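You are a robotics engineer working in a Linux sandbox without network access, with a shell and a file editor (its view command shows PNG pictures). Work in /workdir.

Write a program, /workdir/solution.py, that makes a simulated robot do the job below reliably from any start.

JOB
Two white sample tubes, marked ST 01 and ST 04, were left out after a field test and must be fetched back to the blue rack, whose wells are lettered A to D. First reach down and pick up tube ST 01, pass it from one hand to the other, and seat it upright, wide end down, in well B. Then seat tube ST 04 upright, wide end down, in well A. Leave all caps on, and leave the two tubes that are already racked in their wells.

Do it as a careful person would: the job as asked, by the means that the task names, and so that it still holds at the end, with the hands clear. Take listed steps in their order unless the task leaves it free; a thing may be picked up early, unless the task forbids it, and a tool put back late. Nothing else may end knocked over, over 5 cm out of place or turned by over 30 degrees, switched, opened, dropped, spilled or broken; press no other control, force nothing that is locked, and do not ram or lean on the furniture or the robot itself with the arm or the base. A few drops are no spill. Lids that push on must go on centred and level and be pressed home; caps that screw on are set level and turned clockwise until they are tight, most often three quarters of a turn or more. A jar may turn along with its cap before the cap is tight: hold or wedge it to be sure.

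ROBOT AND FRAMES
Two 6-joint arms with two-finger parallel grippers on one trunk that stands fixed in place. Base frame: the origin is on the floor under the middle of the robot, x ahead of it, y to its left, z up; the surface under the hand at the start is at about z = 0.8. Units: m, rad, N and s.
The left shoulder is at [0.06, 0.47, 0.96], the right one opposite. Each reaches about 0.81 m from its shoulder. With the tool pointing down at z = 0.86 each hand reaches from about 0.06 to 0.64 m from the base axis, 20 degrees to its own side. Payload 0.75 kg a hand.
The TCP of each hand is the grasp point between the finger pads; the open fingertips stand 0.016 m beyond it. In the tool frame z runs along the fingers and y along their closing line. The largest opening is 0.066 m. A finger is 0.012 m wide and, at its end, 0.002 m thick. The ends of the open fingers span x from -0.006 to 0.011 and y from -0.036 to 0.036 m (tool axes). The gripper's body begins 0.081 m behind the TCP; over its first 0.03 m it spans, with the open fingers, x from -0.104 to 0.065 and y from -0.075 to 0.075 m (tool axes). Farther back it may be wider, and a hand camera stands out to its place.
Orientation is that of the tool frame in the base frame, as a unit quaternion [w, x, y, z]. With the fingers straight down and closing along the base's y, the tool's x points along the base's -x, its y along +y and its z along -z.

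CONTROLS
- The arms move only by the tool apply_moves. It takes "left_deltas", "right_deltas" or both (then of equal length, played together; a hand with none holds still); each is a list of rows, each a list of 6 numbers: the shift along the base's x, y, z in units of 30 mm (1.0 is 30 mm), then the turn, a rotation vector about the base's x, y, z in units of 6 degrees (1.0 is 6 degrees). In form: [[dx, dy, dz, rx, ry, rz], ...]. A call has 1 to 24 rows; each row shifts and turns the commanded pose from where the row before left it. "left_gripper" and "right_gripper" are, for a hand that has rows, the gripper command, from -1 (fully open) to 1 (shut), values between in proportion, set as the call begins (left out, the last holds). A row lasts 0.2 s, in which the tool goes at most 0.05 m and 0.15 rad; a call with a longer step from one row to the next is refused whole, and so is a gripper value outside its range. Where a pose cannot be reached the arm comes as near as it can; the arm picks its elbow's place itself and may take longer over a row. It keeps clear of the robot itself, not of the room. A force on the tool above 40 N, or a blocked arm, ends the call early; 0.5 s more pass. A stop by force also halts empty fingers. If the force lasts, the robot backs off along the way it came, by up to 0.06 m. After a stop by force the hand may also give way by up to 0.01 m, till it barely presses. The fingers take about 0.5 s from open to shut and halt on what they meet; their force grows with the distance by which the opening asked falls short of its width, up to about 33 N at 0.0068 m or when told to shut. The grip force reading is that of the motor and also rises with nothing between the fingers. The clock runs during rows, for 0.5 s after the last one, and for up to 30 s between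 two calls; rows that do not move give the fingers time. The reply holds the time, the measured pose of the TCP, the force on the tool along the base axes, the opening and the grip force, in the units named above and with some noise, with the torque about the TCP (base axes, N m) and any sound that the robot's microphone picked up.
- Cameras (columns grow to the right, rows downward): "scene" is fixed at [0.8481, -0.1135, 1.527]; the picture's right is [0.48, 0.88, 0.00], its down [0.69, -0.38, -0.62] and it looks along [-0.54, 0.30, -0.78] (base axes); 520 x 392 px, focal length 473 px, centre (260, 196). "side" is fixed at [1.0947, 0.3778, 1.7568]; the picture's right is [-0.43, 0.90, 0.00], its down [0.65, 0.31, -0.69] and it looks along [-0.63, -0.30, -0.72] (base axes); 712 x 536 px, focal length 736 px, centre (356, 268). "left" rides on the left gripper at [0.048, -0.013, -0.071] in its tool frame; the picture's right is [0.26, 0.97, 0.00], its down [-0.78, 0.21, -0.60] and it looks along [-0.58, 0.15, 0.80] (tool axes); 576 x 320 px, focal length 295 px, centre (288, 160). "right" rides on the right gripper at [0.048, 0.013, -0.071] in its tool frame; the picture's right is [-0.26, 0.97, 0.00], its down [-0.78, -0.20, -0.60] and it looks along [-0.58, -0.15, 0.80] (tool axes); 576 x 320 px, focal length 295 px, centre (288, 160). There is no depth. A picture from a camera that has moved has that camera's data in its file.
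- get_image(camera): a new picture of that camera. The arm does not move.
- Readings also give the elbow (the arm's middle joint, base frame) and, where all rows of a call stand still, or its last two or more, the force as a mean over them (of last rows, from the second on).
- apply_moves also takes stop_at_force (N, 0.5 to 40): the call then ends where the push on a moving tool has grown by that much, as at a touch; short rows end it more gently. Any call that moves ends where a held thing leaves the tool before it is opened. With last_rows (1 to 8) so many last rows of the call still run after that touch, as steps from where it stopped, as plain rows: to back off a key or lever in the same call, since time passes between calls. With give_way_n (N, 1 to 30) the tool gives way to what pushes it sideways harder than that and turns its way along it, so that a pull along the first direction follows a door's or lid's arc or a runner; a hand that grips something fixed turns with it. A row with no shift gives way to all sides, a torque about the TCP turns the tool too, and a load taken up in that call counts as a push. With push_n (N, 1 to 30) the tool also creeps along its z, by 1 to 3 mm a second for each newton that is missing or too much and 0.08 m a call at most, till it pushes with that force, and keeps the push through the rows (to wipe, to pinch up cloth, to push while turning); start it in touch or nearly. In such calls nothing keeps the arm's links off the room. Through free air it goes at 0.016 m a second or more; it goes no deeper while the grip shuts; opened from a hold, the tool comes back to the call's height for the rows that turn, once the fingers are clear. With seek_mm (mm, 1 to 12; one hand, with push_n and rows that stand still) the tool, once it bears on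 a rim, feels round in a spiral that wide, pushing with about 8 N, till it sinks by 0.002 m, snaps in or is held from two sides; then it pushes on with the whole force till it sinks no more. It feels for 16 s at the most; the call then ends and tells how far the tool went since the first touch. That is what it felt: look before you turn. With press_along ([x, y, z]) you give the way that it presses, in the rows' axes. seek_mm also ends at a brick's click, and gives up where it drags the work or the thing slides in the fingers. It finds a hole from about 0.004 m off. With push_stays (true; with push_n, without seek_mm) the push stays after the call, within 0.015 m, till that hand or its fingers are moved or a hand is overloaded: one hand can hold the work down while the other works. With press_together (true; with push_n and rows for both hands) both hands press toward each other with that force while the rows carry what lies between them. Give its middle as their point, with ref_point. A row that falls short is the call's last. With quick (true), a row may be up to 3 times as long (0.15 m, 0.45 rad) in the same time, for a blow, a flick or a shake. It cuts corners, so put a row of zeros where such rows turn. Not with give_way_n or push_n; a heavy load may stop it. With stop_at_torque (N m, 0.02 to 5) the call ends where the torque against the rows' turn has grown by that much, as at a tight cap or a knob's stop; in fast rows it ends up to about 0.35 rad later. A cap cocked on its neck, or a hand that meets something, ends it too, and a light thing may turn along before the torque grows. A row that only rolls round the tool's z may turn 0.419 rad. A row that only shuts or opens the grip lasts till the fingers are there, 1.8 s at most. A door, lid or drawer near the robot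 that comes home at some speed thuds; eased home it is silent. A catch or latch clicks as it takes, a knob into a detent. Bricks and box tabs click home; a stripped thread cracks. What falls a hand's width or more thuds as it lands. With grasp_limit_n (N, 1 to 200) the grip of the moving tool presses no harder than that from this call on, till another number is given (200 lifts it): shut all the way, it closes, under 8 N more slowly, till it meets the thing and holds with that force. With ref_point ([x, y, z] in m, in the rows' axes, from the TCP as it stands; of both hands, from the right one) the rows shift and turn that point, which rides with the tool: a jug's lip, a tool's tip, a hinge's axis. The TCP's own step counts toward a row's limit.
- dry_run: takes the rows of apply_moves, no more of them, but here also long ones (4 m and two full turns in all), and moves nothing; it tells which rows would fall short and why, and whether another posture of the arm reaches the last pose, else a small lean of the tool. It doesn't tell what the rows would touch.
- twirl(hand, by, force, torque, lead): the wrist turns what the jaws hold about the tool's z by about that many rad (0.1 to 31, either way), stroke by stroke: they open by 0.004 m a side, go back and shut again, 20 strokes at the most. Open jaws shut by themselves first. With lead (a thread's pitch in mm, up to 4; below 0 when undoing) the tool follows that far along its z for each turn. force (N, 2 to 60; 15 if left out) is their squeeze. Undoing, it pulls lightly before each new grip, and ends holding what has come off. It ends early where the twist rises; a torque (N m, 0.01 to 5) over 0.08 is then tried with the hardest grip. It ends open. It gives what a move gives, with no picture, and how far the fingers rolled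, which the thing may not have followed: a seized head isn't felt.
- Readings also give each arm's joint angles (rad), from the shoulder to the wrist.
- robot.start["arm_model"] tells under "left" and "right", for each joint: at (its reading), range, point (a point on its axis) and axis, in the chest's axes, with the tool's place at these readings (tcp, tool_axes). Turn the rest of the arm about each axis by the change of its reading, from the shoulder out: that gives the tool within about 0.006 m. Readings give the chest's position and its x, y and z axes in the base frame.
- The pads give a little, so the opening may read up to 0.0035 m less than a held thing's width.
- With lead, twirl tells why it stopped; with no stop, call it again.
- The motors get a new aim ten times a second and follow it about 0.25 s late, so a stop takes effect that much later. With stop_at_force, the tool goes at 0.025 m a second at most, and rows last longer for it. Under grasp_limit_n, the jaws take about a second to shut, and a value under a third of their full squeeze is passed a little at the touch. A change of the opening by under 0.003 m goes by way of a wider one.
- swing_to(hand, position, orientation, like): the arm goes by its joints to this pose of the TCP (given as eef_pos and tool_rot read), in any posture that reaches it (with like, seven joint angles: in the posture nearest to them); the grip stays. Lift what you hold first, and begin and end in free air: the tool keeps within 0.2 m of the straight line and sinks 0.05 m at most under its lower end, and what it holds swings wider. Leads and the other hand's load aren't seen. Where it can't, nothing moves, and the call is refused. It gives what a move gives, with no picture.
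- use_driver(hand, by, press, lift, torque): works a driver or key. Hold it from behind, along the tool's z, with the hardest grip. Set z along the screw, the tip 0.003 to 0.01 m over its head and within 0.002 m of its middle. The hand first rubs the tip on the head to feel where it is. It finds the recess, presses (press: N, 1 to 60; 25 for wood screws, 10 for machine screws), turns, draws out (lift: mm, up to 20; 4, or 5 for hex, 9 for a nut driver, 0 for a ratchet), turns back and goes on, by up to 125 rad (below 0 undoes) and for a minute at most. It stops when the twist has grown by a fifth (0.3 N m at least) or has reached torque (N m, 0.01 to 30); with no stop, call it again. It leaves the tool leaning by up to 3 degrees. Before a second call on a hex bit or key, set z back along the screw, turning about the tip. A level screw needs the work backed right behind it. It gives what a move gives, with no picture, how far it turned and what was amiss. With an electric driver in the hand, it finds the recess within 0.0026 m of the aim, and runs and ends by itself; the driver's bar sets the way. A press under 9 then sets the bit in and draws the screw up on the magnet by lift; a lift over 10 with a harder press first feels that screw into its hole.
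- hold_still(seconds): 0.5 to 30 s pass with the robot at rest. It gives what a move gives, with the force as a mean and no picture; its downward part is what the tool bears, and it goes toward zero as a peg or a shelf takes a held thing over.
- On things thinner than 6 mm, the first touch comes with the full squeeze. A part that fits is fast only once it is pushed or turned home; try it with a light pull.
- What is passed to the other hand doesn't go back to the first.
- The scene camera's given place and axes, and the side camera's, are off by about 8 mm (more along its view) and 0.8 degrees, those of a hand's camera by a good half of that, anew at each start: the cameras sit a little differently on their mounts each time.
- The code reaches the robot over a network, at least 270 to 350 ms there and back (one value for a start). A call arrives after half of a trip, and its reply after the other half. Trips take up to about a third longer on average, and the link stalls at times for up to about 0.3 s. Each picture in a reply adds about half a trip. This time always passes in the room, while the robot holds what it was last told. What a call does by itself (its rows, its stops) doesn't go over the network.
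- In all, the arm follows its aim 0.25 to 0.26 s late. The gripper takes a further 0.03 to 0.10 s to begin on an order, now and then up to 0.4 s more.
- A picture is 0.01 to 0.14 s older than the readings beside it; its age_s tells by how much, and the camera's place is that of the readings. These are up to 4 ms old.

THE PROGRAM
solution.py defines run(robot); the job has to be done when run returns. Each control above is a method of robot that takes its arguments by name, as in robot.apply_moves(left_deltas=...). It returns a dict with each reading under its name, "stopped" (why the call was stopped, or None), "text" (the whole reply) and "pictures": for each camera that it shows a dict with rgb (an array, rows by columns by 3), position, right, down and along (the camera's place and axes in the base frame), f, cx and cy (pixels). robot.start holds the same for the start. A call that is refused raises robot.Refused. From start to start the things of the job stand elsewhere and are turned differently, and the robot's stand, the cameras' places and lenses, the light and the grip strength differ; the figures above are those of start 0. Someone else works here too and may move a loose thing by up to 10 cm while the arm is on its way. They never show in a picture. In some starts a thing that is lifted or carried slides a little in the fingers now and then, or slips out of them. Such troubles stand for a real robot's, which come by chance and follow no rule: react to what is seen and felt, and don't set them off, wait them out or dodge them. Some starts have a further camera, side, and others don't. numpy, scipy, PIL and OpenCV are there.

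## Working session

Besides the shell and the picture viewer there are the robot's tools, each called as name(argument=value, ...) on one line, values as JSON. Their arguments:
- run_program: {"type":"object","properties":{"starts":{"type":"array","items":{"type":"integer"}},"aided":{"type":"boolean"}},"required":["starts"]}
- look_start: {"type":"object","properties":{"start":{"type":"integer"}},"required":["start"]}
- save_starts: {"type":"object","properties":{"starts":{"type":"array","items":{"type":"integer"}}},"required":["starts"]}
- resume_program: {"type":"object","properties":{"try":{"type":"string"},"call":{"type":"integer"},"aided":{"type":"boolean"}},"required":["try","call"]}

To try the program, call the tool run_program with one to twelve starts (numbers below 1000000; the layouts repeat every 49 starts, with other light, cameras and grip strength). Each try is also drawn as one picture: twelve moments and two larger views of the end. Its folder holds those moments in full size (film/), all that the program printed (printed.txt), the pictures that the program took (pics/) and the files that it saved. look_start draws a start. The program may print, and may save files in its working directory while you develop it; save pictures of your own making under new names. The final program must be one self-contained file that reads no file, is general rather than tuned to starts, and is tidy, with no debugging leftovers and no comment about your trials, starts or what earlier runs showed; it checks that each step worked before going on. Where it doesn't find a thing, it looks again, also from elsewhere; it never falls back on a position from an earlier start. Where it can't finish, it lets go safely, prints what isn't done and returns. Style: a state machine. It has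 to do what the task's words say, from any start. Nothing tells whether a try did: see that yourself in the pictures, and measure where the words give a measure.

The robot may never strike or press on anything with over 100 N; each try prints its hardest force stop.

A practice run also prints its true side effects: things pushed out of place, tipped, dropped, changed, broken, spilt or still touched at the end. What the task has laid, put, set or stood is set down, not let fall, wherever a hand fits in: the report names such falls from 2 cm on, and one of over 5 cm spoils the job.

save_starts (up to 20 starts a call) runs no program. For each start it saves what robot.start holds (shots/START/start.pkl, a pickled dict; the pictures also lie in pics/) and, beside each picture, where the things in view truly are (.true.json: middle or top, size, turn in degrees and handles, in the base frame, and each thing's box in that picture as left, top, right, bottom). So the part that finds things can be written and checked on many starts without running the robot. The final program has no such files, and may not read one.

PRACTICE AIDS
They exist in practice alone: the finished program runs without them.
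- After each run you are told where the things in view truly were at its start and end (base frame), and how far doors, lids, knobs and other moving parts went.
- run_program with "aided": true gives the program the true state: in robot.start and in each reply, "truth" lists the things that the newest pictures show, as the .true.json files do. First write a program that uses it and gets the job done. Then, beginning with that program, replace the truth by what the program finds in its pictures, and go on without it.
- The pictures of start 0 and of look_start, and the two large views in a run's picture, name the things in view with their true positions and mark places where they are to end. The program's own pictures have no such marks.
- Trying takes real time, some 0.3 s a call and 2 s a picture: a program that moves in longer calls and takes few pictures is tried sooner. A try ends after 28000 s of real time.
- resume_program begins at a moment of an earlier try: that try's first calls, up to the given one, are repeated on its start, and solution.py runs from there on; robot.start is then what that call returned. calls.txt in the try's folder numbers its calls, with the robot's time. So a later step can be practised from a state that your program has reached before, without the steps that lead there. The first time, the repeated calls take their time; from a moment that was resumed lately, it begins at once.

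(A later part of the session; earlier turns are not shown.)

```bash
cd /workdir; ls; wc -l dev/p*.py dev/debug.py; cat dev/build.sh; cat dev/p0_base.py dev/p1_vision.py
```

```text
__pycache__
dev
pics
runs
shots
solution.py
start0
  142 dev/p0_base.py
  483 dev/p1_vision.py
   56 dev/p2_label.py
  273 dev/p3_arm.py
  103 dev/p4_plan.py
  253 dev/p5_world.py
  301 dev/p6_job.py
   78 dev/debug.py
 1689 total
#!/bin/bash
# build.sh [dev [opts]] : writes solution.py
cd /workdir
python - "$@" <<'PY'
import glob,sys
parts=[open(f).read().strip('\n') for f in sorted(glob.glob('dev/p[0-9]_*.py'))]
s='\n\n\n'.join(parts)+'\n'
if len(sys.argv)>1: s+='_OPT=dict(%s)\n'%(sys.argv[2] if len(sys.argv)>2 else '')+open('dev/debug.py').read()
open('solution.py','w').write(s)
PY
python -m py_compile solution.py && wc -l solution.py
"""Fetches the sample tubes ST 01 and ST 04 back to wells B and A of the blue rack.

Things are found by fitting models of them to the pictures, and every camera is tied to the
rack. The hands hold a tube from the side and correct their own errors from what they see.
"""
import copy
import enum
import itertools

import cv2
import numpy as np
from scipy.ndimage import gaussian_filter, gaussian_filter1d, maximum_filter1d
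from scipy.spatial.distance import cdist
from scipy.spatial.transform import Rotation

UP = np.array([0.0, 0.0, 1.0])
TABLE_Z = 0.8
WORK_AREA = np.array([[0.16, -0.55], [0.88, 0.62]])  # the part of the table that the hands can reach
DEG = np.pi / 180
RANDOM = np.random.default_rng(0)


class Setback(Exception):
    """A step did not work; the job has to take stock before it goes on."""


# --------------------------------------------------------------------- geometry

def length(v):
    return np.linalg.norm(v, axis=-1)


def unit(v):
    return v / np.maximum(length(v)[..., None], 1e-12)


def turn(vector):
    return Rotation.from_rotvec(vector).as_matrix()


def turn_vector(matrix):
    return Rotation.from_matrix(matrix).as_rotvec()


def about(axis, angle):
    """Rotation matrices about the x (0), y (1) or z (2) axis."""
    i, j = (axis + 1) % 3, (axis + 2) % 3
    matrix = np.zeros(np.shape(angle) + (3, 3))
    matrix[..., axis, axis] = 1
    matrix[..., i, i] = matrix[..., j, j] = np.cos(angle)
    matrix[..., j, i], matrix[..., i, j] = np.sin(angle), -np.sin(angle)
    return matrix


def transposed(matrix):
    return np.swapaxes(matrix, -1, -2)


def angle_between(a, b):
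    return np.arctan2(length(np.cross(a, b)), (a * b).sum(-1))


def swing(a, b):
    """The least rotation that takes direction a to direction b."""
    return turn(unit(np.cross(a, b)) * angle_between(a, b))


def ramp(value, full):
    return np.clip(value / full, 0.0, 1.0)


def within_work_area(points):
    return ((points[..., :2] > WORK_AREA[0]) & (points[..., :2] < WORK_AREA[1])).all(-1)


class Pose:
    """A rigid frame, or a row of them: position p and axes R (as columns)."""

    def __init__(self, p=(0, 0, 0), R=np.eye(3)):
        rows = np.broadcast_shapes(np.shape(p)[:-1], np.shape(R)[:-2])
        self.p, self.R = p + np.zeros(rows + (3,)), R + np.zeros(rows + (3, 3))

    def __matmul__(self, other):
        return Pose(self.p + (self.R @ other.p[..., None])[..., 0], self.R @ other.R)

    def __getitem__(self, rows):
        return Pose(self.p[rows], self.R[rows])

    @property
    def axis(self):
        return self.R[..., 2]

    def inverse(self):
        return Pose(R=transposed(self.R)) @ Pose(-self.p)

    def point(self, local):
        """These local points in the base frame; a row of frames gives a set of points each."""
        return np.asarray(local) @ transposed(self.R) + (self.p if self.p.ndim == 1 else self.p[:, None])

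    def local(self, points):
        return self.inverse().point(points)

    def at(self, height):
        """The point at this height on the frame's z axis."""
        return self.p + np.multiply.outer(height, self.axis)

    def shifted(self, offset):
        return Pose(self.p + offset, self.R)

    def nudged(self, step, pivot):
        """Turned by step[3:] about the pivot, then shifted by step[:3]."""
        return Pose(pivot + step[..., :3], turn(step[..., 3:])) @ self.shifted(-pivot)

    def step_to(self, other):
        """The shift and turn from this pose to the other."""
        return np.concatenate([other.p - self.p, turn_vector(other.R @ transposed(self.R))], -1)


def lining_up(a, b):
    """The least motion that takes the origin and z axis of pose a to those of pose b."""
    return Pose(b.p, swing(a.axis, b.axis)) @ Pose(-a.p)


def rod(a, b, radius, count):
    """A row of spheres (x, y, z, radius) from a to b."""
    return np.insert(np.linspace(a, b, count, axis=-2), 3, radius, -1)


def placed(pose, spheres):
    return np.insert(pose.point(spheres[:, :3]), 3, spheres[:, 3], -1)


def anneal(score, start, spread, rounds=6, count=300):
    """Random search for the best score near a start; score takes rows of parameters."""
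    best, spread = np.array(start, float), np.array(spread, float)
    for _ in range(rounds):
        trials = best + RANDOM.normal(size=(count, len(best))) * spread
        trials[0] = best
        scores = score(trials)
        best = trials[np.argmax(scores)]
        spread *= 0.65
    return best, scores.max()

# -------------------------------------------------------------------- pictures

BRIGHTER = np.ones(3) / 3
LESS_BLUE = np.array([0.8, 0.2, -0.5])
ANY_CHANGE = np.zeros(3)


class View:
    """A picture, its camera's pose, and a mask of the pixels that show the room."""

    def __init__(self, picture):
        rgb = np.asarray(picture["rgb"], np.float32)[..., :3]
        self.image = np.dstack([rgb, np.ones(rgb.shape[:2], np.float32)])
        self.camera = Pose(picture["position"], Rotation.from_matrix(np.column_stack(
            [picture["right"], picture["down"], picture["along"]])).as_matrix())
        self.f = picture["f"]
        self.centre = np.array([picture["cx"], picture["cy"]]) - 0.5

    def project(self, points):
        q = self.camera.local(points)
        return q[..., :2] / np.maximum(q[..., 2:], 1e-4) * self.f + self.centre

    def rays(self, pixels):
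        return unit(np.insert((pixels - self.centre) / self.f, 2, 1.0, -1)) @ self.camera.R.T

    def pixel_size(self, point):
        return max(self.camera.local(point)[2], 0.02) / self.f

    def sample(self, pixels):
        """The colours at these pixels, and whether each is in sight."""
        flat = np.clip(pixels.reshape(-1, 2), -9, 9999).astype(np.float32)
        padded = np.pad(flat, ((0, -len(flat) % 512), (0, 0))).reshape(-1, 512, 2)
        found = cv2.remap(self.image, padded, None, cv2.INTER_LINEAR).reshape(-1, 4)
        found = found[:len(flat)].reshape(*pixels.shape[:-1], 4)
        return found[..., :3], found[..., 3] > 0.99

    def look(self, points):
        return self.sample(self.project(points))

    def hide(self, corners, margin=0):
        """Masks the convex body with these corners."""
        corners = corners[self.camera.local(corners)[:, 2] > 0.005]
        if len(corners) > 2:
            hull = cv2.convexHull(self.project(corners).round().astype(np.int32))
            mask = np.zeros(self.image.shape[:2], np.uint8)
            cv2.fillConvexPoly(mask, hull, 1)
            cv2.polylines(mask, [hull], True, 1, 2 * margin + 1)
            self.image[mask > 0, 3] = 0

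    def without(self, spheres, target):
        """A copy in which those spheres are masked that are nearer than the target point."""
        view = copy.copy(self)
        mask = np.ones(self.image.shape[:2], np.uint8)
        nearer = length(spheres[:, :3] - self.camera.p) < length(target - self.camera.p)
        for sphere in spheres[nearer & (self.camera.local(spheres[:, :3])[:, 2] > 2 * spheres[:, 3])]:
            cv2.circle(mask, self.project(sphere[:3]).round().astype(int).tolist(),
                       int(sphere[3] / self.pixel_size(sphere[:3])), 0, -1)
        view.image = np.dstack([self.image[..., :3], self.image[..., 3] * mask])
        return view


class Edges:
    """Short stretches of a model's edges, each with the colour change expected across it."""
    STEPS = np.linspace(0.1, 0.9, 7)

    def __init__(self):
        self.points, self.across, self.change = [], [], []

    def add(self, points, across, change):
        self.points.append(points)
        self.across.append(np.broadcast_to(across, points.shape))
        self.change.append(change)

    def line(self, a, b, across, change, pieces=1):
        for i in range(pieces):
            self.add(a + np.outer((i + self.STEPS) / pieces, b - a), across, change)

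    def arc(self, centre, first, second, radius, span, change, across=None):
        angles = span[0] + self.STEPS * (span[1] - span[0])
        radial = np.outer(np.cos(angles), first) + np.outer(np.sin(angles), second)
        self.add(centre + radius * radial, radial if across is None else across, change)

    def drop(self, is_hidden):
        keep = ~is_hidden(np.array(self.points)).any(1)
        self.points, self.across, self.change = (
            list(itertools.compress(part, keep)) for part in (self.points, self.across, self.change))


def measure_edges(view, edges, pivot, offsets, blur):
    """Per stretch in sight: the edge strength at each pixel offset across it, and the
    pixels that it travels per unit of shift and of turn about the pivot."""
    points, across, change = map(np.array, (edges.points, edges.across, edges.change))
    if not len(points):
        return np.zeros((0, len(offsets))), np.zeros((0, 6))
    pixels = view.project(points)
    normals = unit(np.gradient(pixels, axis=1))[..., ::-1] * [1, -1]
    outward = view.project(points + 1e-4 * across) - pixels
    normals *= np.sign((normals * outward).sum((1, 2)))[:, None, None]
    colours, seen = view.sample(pixels[:, :, None] + normals[:, :, None] * offsets[:, None])
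    clear = seen.all(1)
    pitch = offsets[1] - offsets[0]
    slope = gaussian_filter1d(colours.mean(1), blur / pitch, axis=1, order=1, mode="nearest") / pitch
    strength = np.where(change.any(1)[:, None], np.maximum(np.einsum("ntc,nc->nt", slope, change), 0),
                        np.sqrt((slope ** 2).mean(2)))
    strength[maximum_filter1d(~clear, int(4 / pitch) + 1, axis=1)] = 0
    middle = len(Edges.STEPS) // 2
    centre, normal = points[:, middle], normals[:, middle]
    shift = np.stack([((view.project(centre + 1e-5 * e) - pixels[:, middle]) * normal).sum(1) / 1e-5
                      for e in np.eye(3)], 1)
    usable = clear[:, len(offsets) // 2] & (view.camera.local(centre)[:, 2] > 0.02)
    return strength[usable], np.hstack([shift, np.cross(centre - pivot, shift)])[usable]


class Fit:
    """A fitted pose, with its uncertainty and how many of its edges were in sight and found."""

    def __init__(self, pose, covariance=None, in_sight=0, found=0):
        self.pose, self.in_sight, self.found = pose, in_sight, found
        self.likeness = self.merit = 0
        self.error = np.full(6, np.inf) if covariance is None else np.sqrt(np.diag(covariance))
        self.support = found / max(in_sight, 1)


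def fit_edges(views, model, pose, anchor, slack, prior=None, reaches=(5, 3, 2)):
    """Moves a model until its edges lie on those of the pictures.

    model(pose, view) gives its Edges. The anchor is the model's point about which it is
    turned; slack (6 x 6) is the covariance of that point's shift and turn from the prior pose.
    """
    prior = prior or pose
    stiffness = np.linalg.inv(slack)
    fit = Fit(pose)
    for reach in reaches:
        pivot = pose.point(anchor)
        offsets = np.arange(-reach - 3, reach + 3.1, 0.5)
        strength, motion = (np.vstack(part) for part in zip(
            *(measure_edges(view, model(pose, view), pivot, offsets, max(0.8, reach / 5)) for view in views)))
        if len(motion) < 6:
            return Fit(pose)
        drift = (prior @ Pose(anchor)).step_to(pose @ Pose(anchor))
        merit = strength / (strength + 10)
        rows = np.arange(len(motion))
        basis = np.linalg.cholesky(np.linalg.inv(stiffness + motion.T @ motion * 8 / len(rows) / reach ** 2))

        def score(trials):
            steps = trials @ basis.T
            places = np.clip((steps @ motion.T - offsets[0]) * 2, 0, len(offsets) - 1).round().astype(int)
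            return merit[rows, places].sum(1) - 0.1 * ((steps + drift) @ stiffness * (steps + drift)).sum(1)

        step = basis @ anneal(score, np.zeros(6), np.ones(6), count=600)[0] if reach > 2 else np.zeros(6)
        before, here, after = strength[:, :-2], strength[:, 1:-1], strength[:, 2:]
        peaks = (here > before) & (here >= after) & (np.minimum(before, after) > 0)
        places = offsets[1:-1] + 0.25 * (after - before) / np.maximum(2 * here - before - after, 1e-6)
        for _ in range(4):
            misses = places - (motion @ step)[:, None]
            weights = peaks * merit[:, 1:-1] / (1 + (misses / 0.8) ** 2) ** 2
            best = weights.argmax(1)
            weight = weights[rows, best] / 0.35 ** 2
            normal = stiffness + motion.T @ (motion * weight[:, None])
            step = np.linalg.solve(normal, motion.T @ (weight * places[rows, best]) - stiffness @ drift)
        pose = pose.nudged(step, pivot)
        found = peaks[rows, best] & (np.abs(misses[rows, best]) < 1) & (here[rows, best] > 3)
        fit = Fit(pose, np.linalg.inv(normal), len(rows), int(found.sum()))
    return fit


def slack_of(shift, tilt):
    return np.diag(np.r_[np.broadcast_to(shift, 3), np.broadcast_to(tilt, 3)] ** 2)


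def facing(points, axes, camera):
    """Directions square to an axis: toward the camera, and sideways to it."""
    toward = camera - points
    toward = unit(toward - (toward * axes).sum(-1, keepdims=True) * axes)
    return toward, np.cross(axes, toward)


def add_outline(edges, view, centre, axis, radius, heights, change, pieces=1):
    """Adds both outlines of a cylinder."""
    toward, side = facing(centre, axis, view.camera.p)
    lean = min(radius / max((view.camera.p - centre) @ toward, radius), 0.9)
    for sign in (-1, 1):
        out = lean * toward + sign * np.sqrt(1 - lean ** 2) * side
        low, high = (centre + h * axis + radius * out for h in heights)
        edges.line(low, high, out, change, pieces)


# ---------------------------------------------------------------------- fingers

def finger_outline(side, opening):
    """A finger's outline as its hand's camera sees it, in the tool frame."""
    outline = np.array([[0.0130, 0.0088, -0.002], [0.0092, 0.0015, 0.016], [0.0080, -0.0002, 0.016],
                        [-0.0005, -0.0002, 0.016], [-0.0067, 0.0014, -0.002]])
    return (outline + [0, opening / 2, 0]) * [1, side, 1]


def finger_corners(side, opening):
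    """Corners of a wedge that encloses a finger, in the tool frame."""
    corners = np.array([(x, y, z) for z, xs, ys in ((0.016, (-0.001, 0.010), (0, 0.002)),
                                                    (-0.045, (-0.022, 0.027), (0, 0.024)))
                        for x in xs for y in ys])
    return (corners + [0, opening / 2, 0]) * [1, side, 1]


def fit_fingers(view, tool, opening):
    """Finds the tool frame from the dark outline of the open fingers."""
    def model(pose, _):
        edges = Edges()
        for side in (-1, 1):
            a, b, c, d, e = pose.point(finger_outline(side, opening))
            edges.line(a, b, pose.R[:, 0], BRIGHTER, 3)
            edges.line(c, d, pose.axis, BRIGHTER, 2)
            edges.line(d, e, -pose.R[:, 0], BRIGHTER, 3)
        return edges

    edges = model(tool, view)
    points = np.array(edges.points)[:, 3]
    pixels = view.project(points)
    along = unit(view.project(np.array(edges.points)[:, 4]) - pixels)[:, ::-1] * [1, -1]
    outward = view.project(points + 1e-3 * np.array(edges.across)[:, 3]) - pixels
    normals = along * np.sign((along * outward).sum(1, keepdims=True))

    def score(shifts):
        pixels = view.project(points + shifts[:, None])
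        total = 0
        for gap in (3, 7):
            outer, inner = (np.log(view.sample(pixels + s * gap * normals)[0].mean(-1) + 25) for s in (1, -1))
            total = total + np.clip(outer - inner, -0.7, 0.7).mean(1) - 0.3 * inner.mean(1)
        return total

    shift = anneal(score, np.zeros(3), np.full(3, 0.005), rounds=7, count=1500)[0]
    return fit_edges([view], model, tool.shifted(shift), np.zeros(3), slack_of(0.005, 0.5 * DEG), tool,
                     (8, 5, 3, 2))


# ------------------------------------------------------------------------ tubes
# A tube's frame has its origin in the middle of the foot and z toward the cap.

TUBE_LENGTH = 0.195
FOOT_RADIUS = 0.0205
SHAFT_RADIUS = 0.0095
CAP_RADIUS = 0.011
TUBE_MIDDLE = 0.125
# Height and radius of the places by which a tube is known.
TUBE_SPOTS = np.array([
    (0.058, 0.0145), (0.081, 0.0100),                                       # collar, brown band
    (0.096, 0.0095), (0.111, 0.0095), (0.126, 0.0095), (0.141, 0.0095), (0.156, 0.0095),  # shaft
    (0.168, 0.0090), (0.187, 0.0110)])                                      # dark band, cap
TUBE_SPHERES = np.vstack([rod((0, 0, 0.012), (0, 0, 0.012), FOOT_RADIUS + 0.002, 1),
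                          rod((0, 0, 0.035), (0, 0, 0.055), 0.016, 2), rod((0, 0, 0.075), (0, 0, 0.186), 0.012, 9)])


def tube_pose(middle, axis, like=None):
    axis, like = unit(axis), like or Pose()
    return Pose(middle - TUBE_MIDDLE * axis, swing(like.axis, axis) @ like.R)


def tube_likeness(view, middles, axes):
    """How much the picture looks like a tube at each of these places: 0 to 1."""
    toward, side = (v[:, None, None] for v in facing(middles, axes, view.camera.p))
    heights, radii = TUBE_SPOTS.T[:, :, None, None]
    lateral = np.array([-1.4, -0.55, 0, 0.55, 1.4])[:, None]
    forward = np.sqrt(np.maximum(1 - lateral ** 2, 0))
    colours, seen = view.look(middles[:, None, None] + (heights - TUBE_MIDDLE) * axes[:, None, None]
                              + radii * (lateral * side + forward * toward))
    logs = np.log(colours + 20)
    light = logs.mean(-1)[:, :, 1:4]
    shown = seen[:, :, 1:4].all(-1)

    def step(bright, dark, full):
        contrast = np.clip((light[:, bright] - light[:, dark]) / full, -1, 1)
        return np.where(shown[:, bright] & shown[:, dark], (contrast.mean(1) + contrast.min(1)) / 2, 0.3)

    bands = step(6, 7, 0.5) + step(8, 7, 0.5) + step(2, 1, 0.3) + 0.7 * step(0, 1, 0.3)
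    outline = np.abs(logs[:, :, [0, 4]] - logs[:, :, [1, 3]]).max(-1)
    outline = np.where(seen[:, :, [0, 4]] & seen[:, :, [1, 3]], ramp(outline, 0.25), 0.3).mean(1).min(1)
    shaft = light[:, 2:7].max(-1)
    both = shown[:, 2:6] & shown[:, 3:7]
    uneven = np.where(both, ramp(np.abs(np.diff(shaft)), 0.4), 0.3).mean(1)
    tint = np.where(shown[:, 2:7], ramp(np.ptp(logs[:, 2:7, 1:4], axis=-1).min(-1), 0.5), 0.3).mean(1)
    murky = np.where(shown[:, 2:7], ramp(np.log(130) - shaft, 0.8), 0.2).mean(1)
    return (bands + 2 * outline - 2 * uneven - tint - 2 * murky) / 5.7


def tube_edges(pose, view):
    edges = Edges()
    for radius, heights, pieces in ((0.0137, (0.018, 0.046), 2), (0.0145, (0.053, 0.063), 1),
                                    (0.0101, (0.076, 0.088), 1), (SHAFT_RADIUS, (0.090, 0.162), 5),
                                    (0.0088, (0.167, 0.175), 1), (CAP_RADIUS, (0.179, 0.192), 1)):
        add_outline(edges, view, pose.p, pose.axis, radius, heights, ANY_CHANGE, pieces)
    toward, side = facing(pose.at(TUBE_MIDDLE), pose.axis, view.camera.p)
    eye = pose.local(view.camera.p)[2]
    rings = [(0.0890, SHAFT_RADIUS, BRIGHTER), (0.1630, SHAFT_RADIUS, -BRIGHTER), (0.0522, 0.0135, BRIGHTER),
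             (0.1775, CAP_RADIUS if eye > 0.1775 else 0.0088, BRIGHTER)]
    for (height, radius, change), span in itertools.product(rings, ((-0.9, 0), (0, 0.9))):
        edges.arc(pose.at(height), toward, side, radius, span, change, pose.axis)
    if eye > 0:
        for span in ((-1.5, -0.75), (-0.75, 0), (0, 0.75), (0.75, 1.5)):
            edges.arc(pose.p, toward, side, FOOT_RADIUS, span, ANY_CHANGE)
    return edges


def fit_tube(views, middle, axis, slack, prior=None):
    """Fits a tube from a rough place; gives the fit, with its likeness and its merit in all."""
    def likeness(middles, axes):
        return np.mean([tube_likeness(view, middles, unit(axes)) for view in views], 0)

    spread = np.minimum(np.sqrt(np.diag(slack)), np.r_[[0.003] * 3, [3 * DEG] * 3])
    best, _ = anneal(lambda x: likeness(x[:, :3], x[:, 3:]), np.r_[middle, axis], spread, rounds=4, count=150)
    reach = int(np.clip(0.004 / min(view.pixel_size(middle) for view in views), 3, 12))
    fit = fit_edges(views, tube_edges, tube_pose(best[:3], best[3:], prior), TUBE_MIDDLE * UP, slack,
                    prior or tube_pose(middle, axis), (reach, 3, 2))
    fit.likeness = likeness(fit.pose.at(TUBE_MIDDLE)[None], fit.pose.axis[None])[0]
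    fit.merit = fit.likeness + fit.support
    return fit


def search_tubes(view, middles, axes, slack, most):
    """The tubes that a picture shows at or near any of the given trial places."""
    within = view.look(middles + 0.03 * axes)[1] | view.look(middles - 0.03 * axes)[1]
    middles, axes = middles[within], axes[within]
    scores = np.zeros(len(middles))
    for i in range(0, len(middles), 4000):
        scores[i:i + 4000] = tube_likeness(view, middles[i:i + 4000], axes[i:i + 4000])
    fits = []
    while len(fits) < most and scores.max(initial=0) > 0.3:
        i = np.argmax(scores)
        fits.append(fit_tube([view], middles[i], axes[i], slack))
        sight = unit(middles[i] - view.camera.p)
        scores[length(np.cross(middles - middles[i], sight)) < 0.015] = -1
    return [fit for fit in fits if fit.merit > 1.35 and fit.support > 0.7 and fit.found > 15]


def track_tube(views, expected, shift, tilt):
    """The tube within about this shift and tilt of where it is expected, or None."""
    slack = slack_of(shift, tilt)
    draws = RANDOM.normal(size=(8000, 6)) * 1.2
    middles = expected.at(TUBE_MIDDLE) + draws[:, :3] * shift
    axes = unit(expected.axis + draws[:, 3:] * tilt)
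    scores = np.mean([tube_likeness(view, middles, axes) for view in views], 0) - 0.005 * (draws ** 2).sum(1)
    fits = [fit_tube(views, expected.at(TUBE_MIDDLE), expected.axis, slack, expected)]
    for _ in range(3):
        i = np.argmax(scores)
        fits.append(fit_tube(views, middles[i], axes[i], slack, expected))
        scores[length(middles - middles[i]) < np.max(shift) / 2] = -9
    best = max(fits, key=lambda fit: fit.merit + 0.01 * fit.found)
    return best if best.merit > 1.05 and best.support > 0.6 and best.found >= 8 else None


def shows_tube(view, pose):
    """Whether a picture bears out a tube in just this pose."""
    fit = fit_edges([view], tube_edges, pose, TUBE_MIDDLE * UP, slack_of(0.0005, 0.3 * DEG), reaches=(2,))
    return fit.found >= 9 and fit.support > 0.6


def slide_of(view, pose):
    """How far along its axis a tube lies from this pose, by its light and dark bands; None if unclear."""
    toward, side = facing(pose.at(TUBE_MIDDLE), pose.axis, view.camera.p)
    lateral = np.linspace(-0.5, 0.5, 5)[:, None]
    strip = SHAFT_RADIUS * (lateral * side + np.sqrt(1 - lateral ** 2) * toward)
    slides = np.arange(-0.06, 0.06, 0.0005)
    scores = -4 * np.abs(slides)
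    for height, sign in ((0.089, 1), (0.163, -1), (0.1775, 1)):
        heights = height + slides[:, None] + np.r_[-8:0, 1:9] * 0.0005
        colours, seen = view.look(pose.at(heights)[:, :, None] + strip)
        below, above = np.split(np.log(colours.mean(-1) + 10), 2, 1)
        wide, sharp = np.median(above, 1) - np.median(below, 1), above[:, 1] - below[:, -2]
        contrast = np.sort(np.clip(sign * wide, -0.7, 0.7) + np.clip(sign * sharp, -0.7, 0.7), 1)[:, 1]
        scores += np.where(seen.all((1, 2)), contrast - 0.2, 0)
    return slides[np.argmax(scores)] if scores.max() > 0.25 else None


# ------------------------------------------------------------------------- rack
# The rack's frame lies on the table amid the wells, with y toward A and the letters at -x.

WELL_Y = {"A": 0.099, "B": 0.033, "C": -0.033, "D": -0.099}
WELL_FLOOR, WELL_RIM = 0.008, 0.038
WELL_DEPTH = WELL_RIM - WELL_FLOOR
WELL_RADIUS, WALL_RADIUS = 0.0239, 0.0272
PLATE = np.array([(-0.0453, -0.1344), (0.037, -0.1344), (0.037, 0.1344), (-0.0453, 0.1344)])
RACK_SPHERES = np.vstack([rod((x, -0.115, 0.015), (x, 0.115, 0.015), 0.026, 9) for x in (-0.016, 0.012)])


def well_pose(rack, letter):
    return rack @ Pose([0, WELL_Y[letter], WELL_FLOOR])


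def blueness(colours):
    return ramp((colours[..., 2] - colours[..., 0]) / (colours[..., 2] + colours[..., 0] + 20) - 0.12, 0.15)


def rack_likeness(view, poses):
    """How much the picture looks like the rack in each of these poses: 0 to 1."""
    def rectangle(margin):
        corners = PLATE + np.sign(PLATE) * margin
        return np.vstack([np.linspace(corners[i - 1], corners[i], 6 + 6 * (i % 2 == 0), endpoint=False)
                          for i in range(4)])

    rims = [(0.02 * np.cos(a), y + 0.02 * np.sin(a), WELL_RIM) for y in WELL_Y.values() for a in range(6)]
    inside = np.vstack([np.insert(rectangle(-0.006), 2, WELL_FLOOR, 1), rims])
    outside = np.insert(np.vstack([rectangle(0.008), rectangle(0.025)]), 2, 0.004, 1)
    total = 0
    for points, sign in ((inside, 1), (outside, -1)):
        colours, seen = view.look(poses.point(points))
        total = total + np.where(seen, sign * (blueness(colours) - 0.5), 0).mean(1)
    return total


def rack_edges(pose, view):
    edges = Edges()
    x, y = pose.R[:, 0], pose.R[:, 1]
    eye = pose.local(view.camera.p)
    for well in WELL_Y.values():
        centre = pose.point([0, well, WELL_RIM])
        toward, side = facing(centre, pose.axis, view.camera.p)
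        for start in np.arange(-6, 6) * np.pi / 6:
            span = (start, start + np.pi / 6)
            near = abs(start + np.pi / 12) < np.pi / 2
            edges.arc(centre, toward, side, WELL_RADIUS, span, BRIGHTER)
            edges.arc(centre, toward, side, WALL_RADIUS, span, -BRIGHTER if near else ANY_CHANGE)
        add_outline(edges, view, pose.point([0, well, 0]), pose.axis, WALL_RADIUS, (0.012, 0.034), ANY_CHANGE)
    for a, b in zip(PLATE, np.roll(PLATE, -1, 0)):
        out = unit(np.array([b[1] - a[1], a[0] - b[0]]))
        faces_camera = (eye[:2] - a) @ out > 0
        for height, change in (((0.0076, -BRIGHTER), (0.0017, LESS_BLUE)) if faces_camera
                               else ((0.0076, LESS_BLUE),)):
            edges.line(pose.point([*a, height]), pose.point([*b, height]), out[0] * x + out[1] * y, change,
                       round(np.linalg.norm(b - a) / 0.027))

    def behind_a_wall(points):
        local = pose.local(points)
        sight = (eye - local) / np.maximum(eye[2] - local[..., 2:], 1e-3)
        rises = np.maximum(WELL_RIM - local[..., 2:], 0) * np.linspace(0.1, 1, 8)
        passing = local[..., None, :2] + rises[..., None] * sight[..., None, :2]
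        distance = np.min([np.hypot(passing[..., 0], passing[..., 1] - well) for well in WELL_Y.values()], 0)
        return (distance.min(-1) < WALL_RADIUS - 0.0005) & (local[..., 2] < WELL_RIM - 0.004)

    edges.drop(behind_a_wall)
    return edges


def hide_near_wall(view, well):
    """Masks the part of a well's wall that lies between the camera and a tube in the well."""
    toward, side = facing(well.p, well.axis, view.camera.p)
    for start in np.arange(-3, 3) * np.pi / 6:
        view.hide(np.array([well.at(height) + radius * (np.cos(a) * toward + np.sin(a) * side)
                            for a in (start, start + np.pi / 6) for radius in (WELL_RADIUS, WALL_RADIUS)
                            for height in (-WELL_FLOOR, WELL_DEPTH)]), 1)


def fit_rack(view, rack, pivot, shift, tilt):
    """The rack as a picture shows it, within about this shift, and this tilt about the pivot,
    of where it is expected; None if it is not there."""
    spread = np.sqrt(np.diag(slack_of(shift, tilt)))

    def score(steps):
        return rack_likeness(view, rack.nudged(steps, pivot)) - 0.004 * ((steps / spread) ** 2).sum(1)

    step, likeness = anneal(score, np.zeros(6), spread, rounds=7, count=500)
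    if likeness < 0.15:
        return None
    reach = int(np.clip(0.008 / view.pixel_size(rack.p), 4, 12))
    fit = fit_edges([view], rack_edges, rack.nudged(step, pivot), rack.local(pivot), slack_of(shift, tilt), rack,
                    (reach, 4, 3, 2))
    return fit if fit.support > 0.5 and fit.found > 25 else None


def search_rack(view):
    """The rack anywhere on the table: its fits, in both of the ways round that it might stand."""
    rows, columns = np.nonzero(blueness(view.image) * view.image[..., 3] > 0.9)
    rays = view.rays(np.column_stack([columns, rows]))
    rays = rays[rays[:, 2] < -0.1]
    places = view.camera.p + rays * ((TABLE_Z + 0.02 - view.camera.p[2]) / rays[:, 2:])
    places = places[within_work_area(places)]
    if len(places) < 50:
        return []
    trials = Pose(places[RANDOM.integers(len(places), size=8000)] - 0.02 * UP,
                  about(2, RANDOM.uniform(-np.pi / 2, np.pi / 2, 8000)))
    best = trials[np.argmax(rack_likeness(view, trials))]
    fits = [fit_rack(view, best @ Pose(R=about(2, half_turn)), best.p, (0.015, 0.015, 0.008), (DEG, DEG, 6 * DEG))
            for half_turn in (0, np.pi)]
    return [fit for fit in fits if fit]
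```

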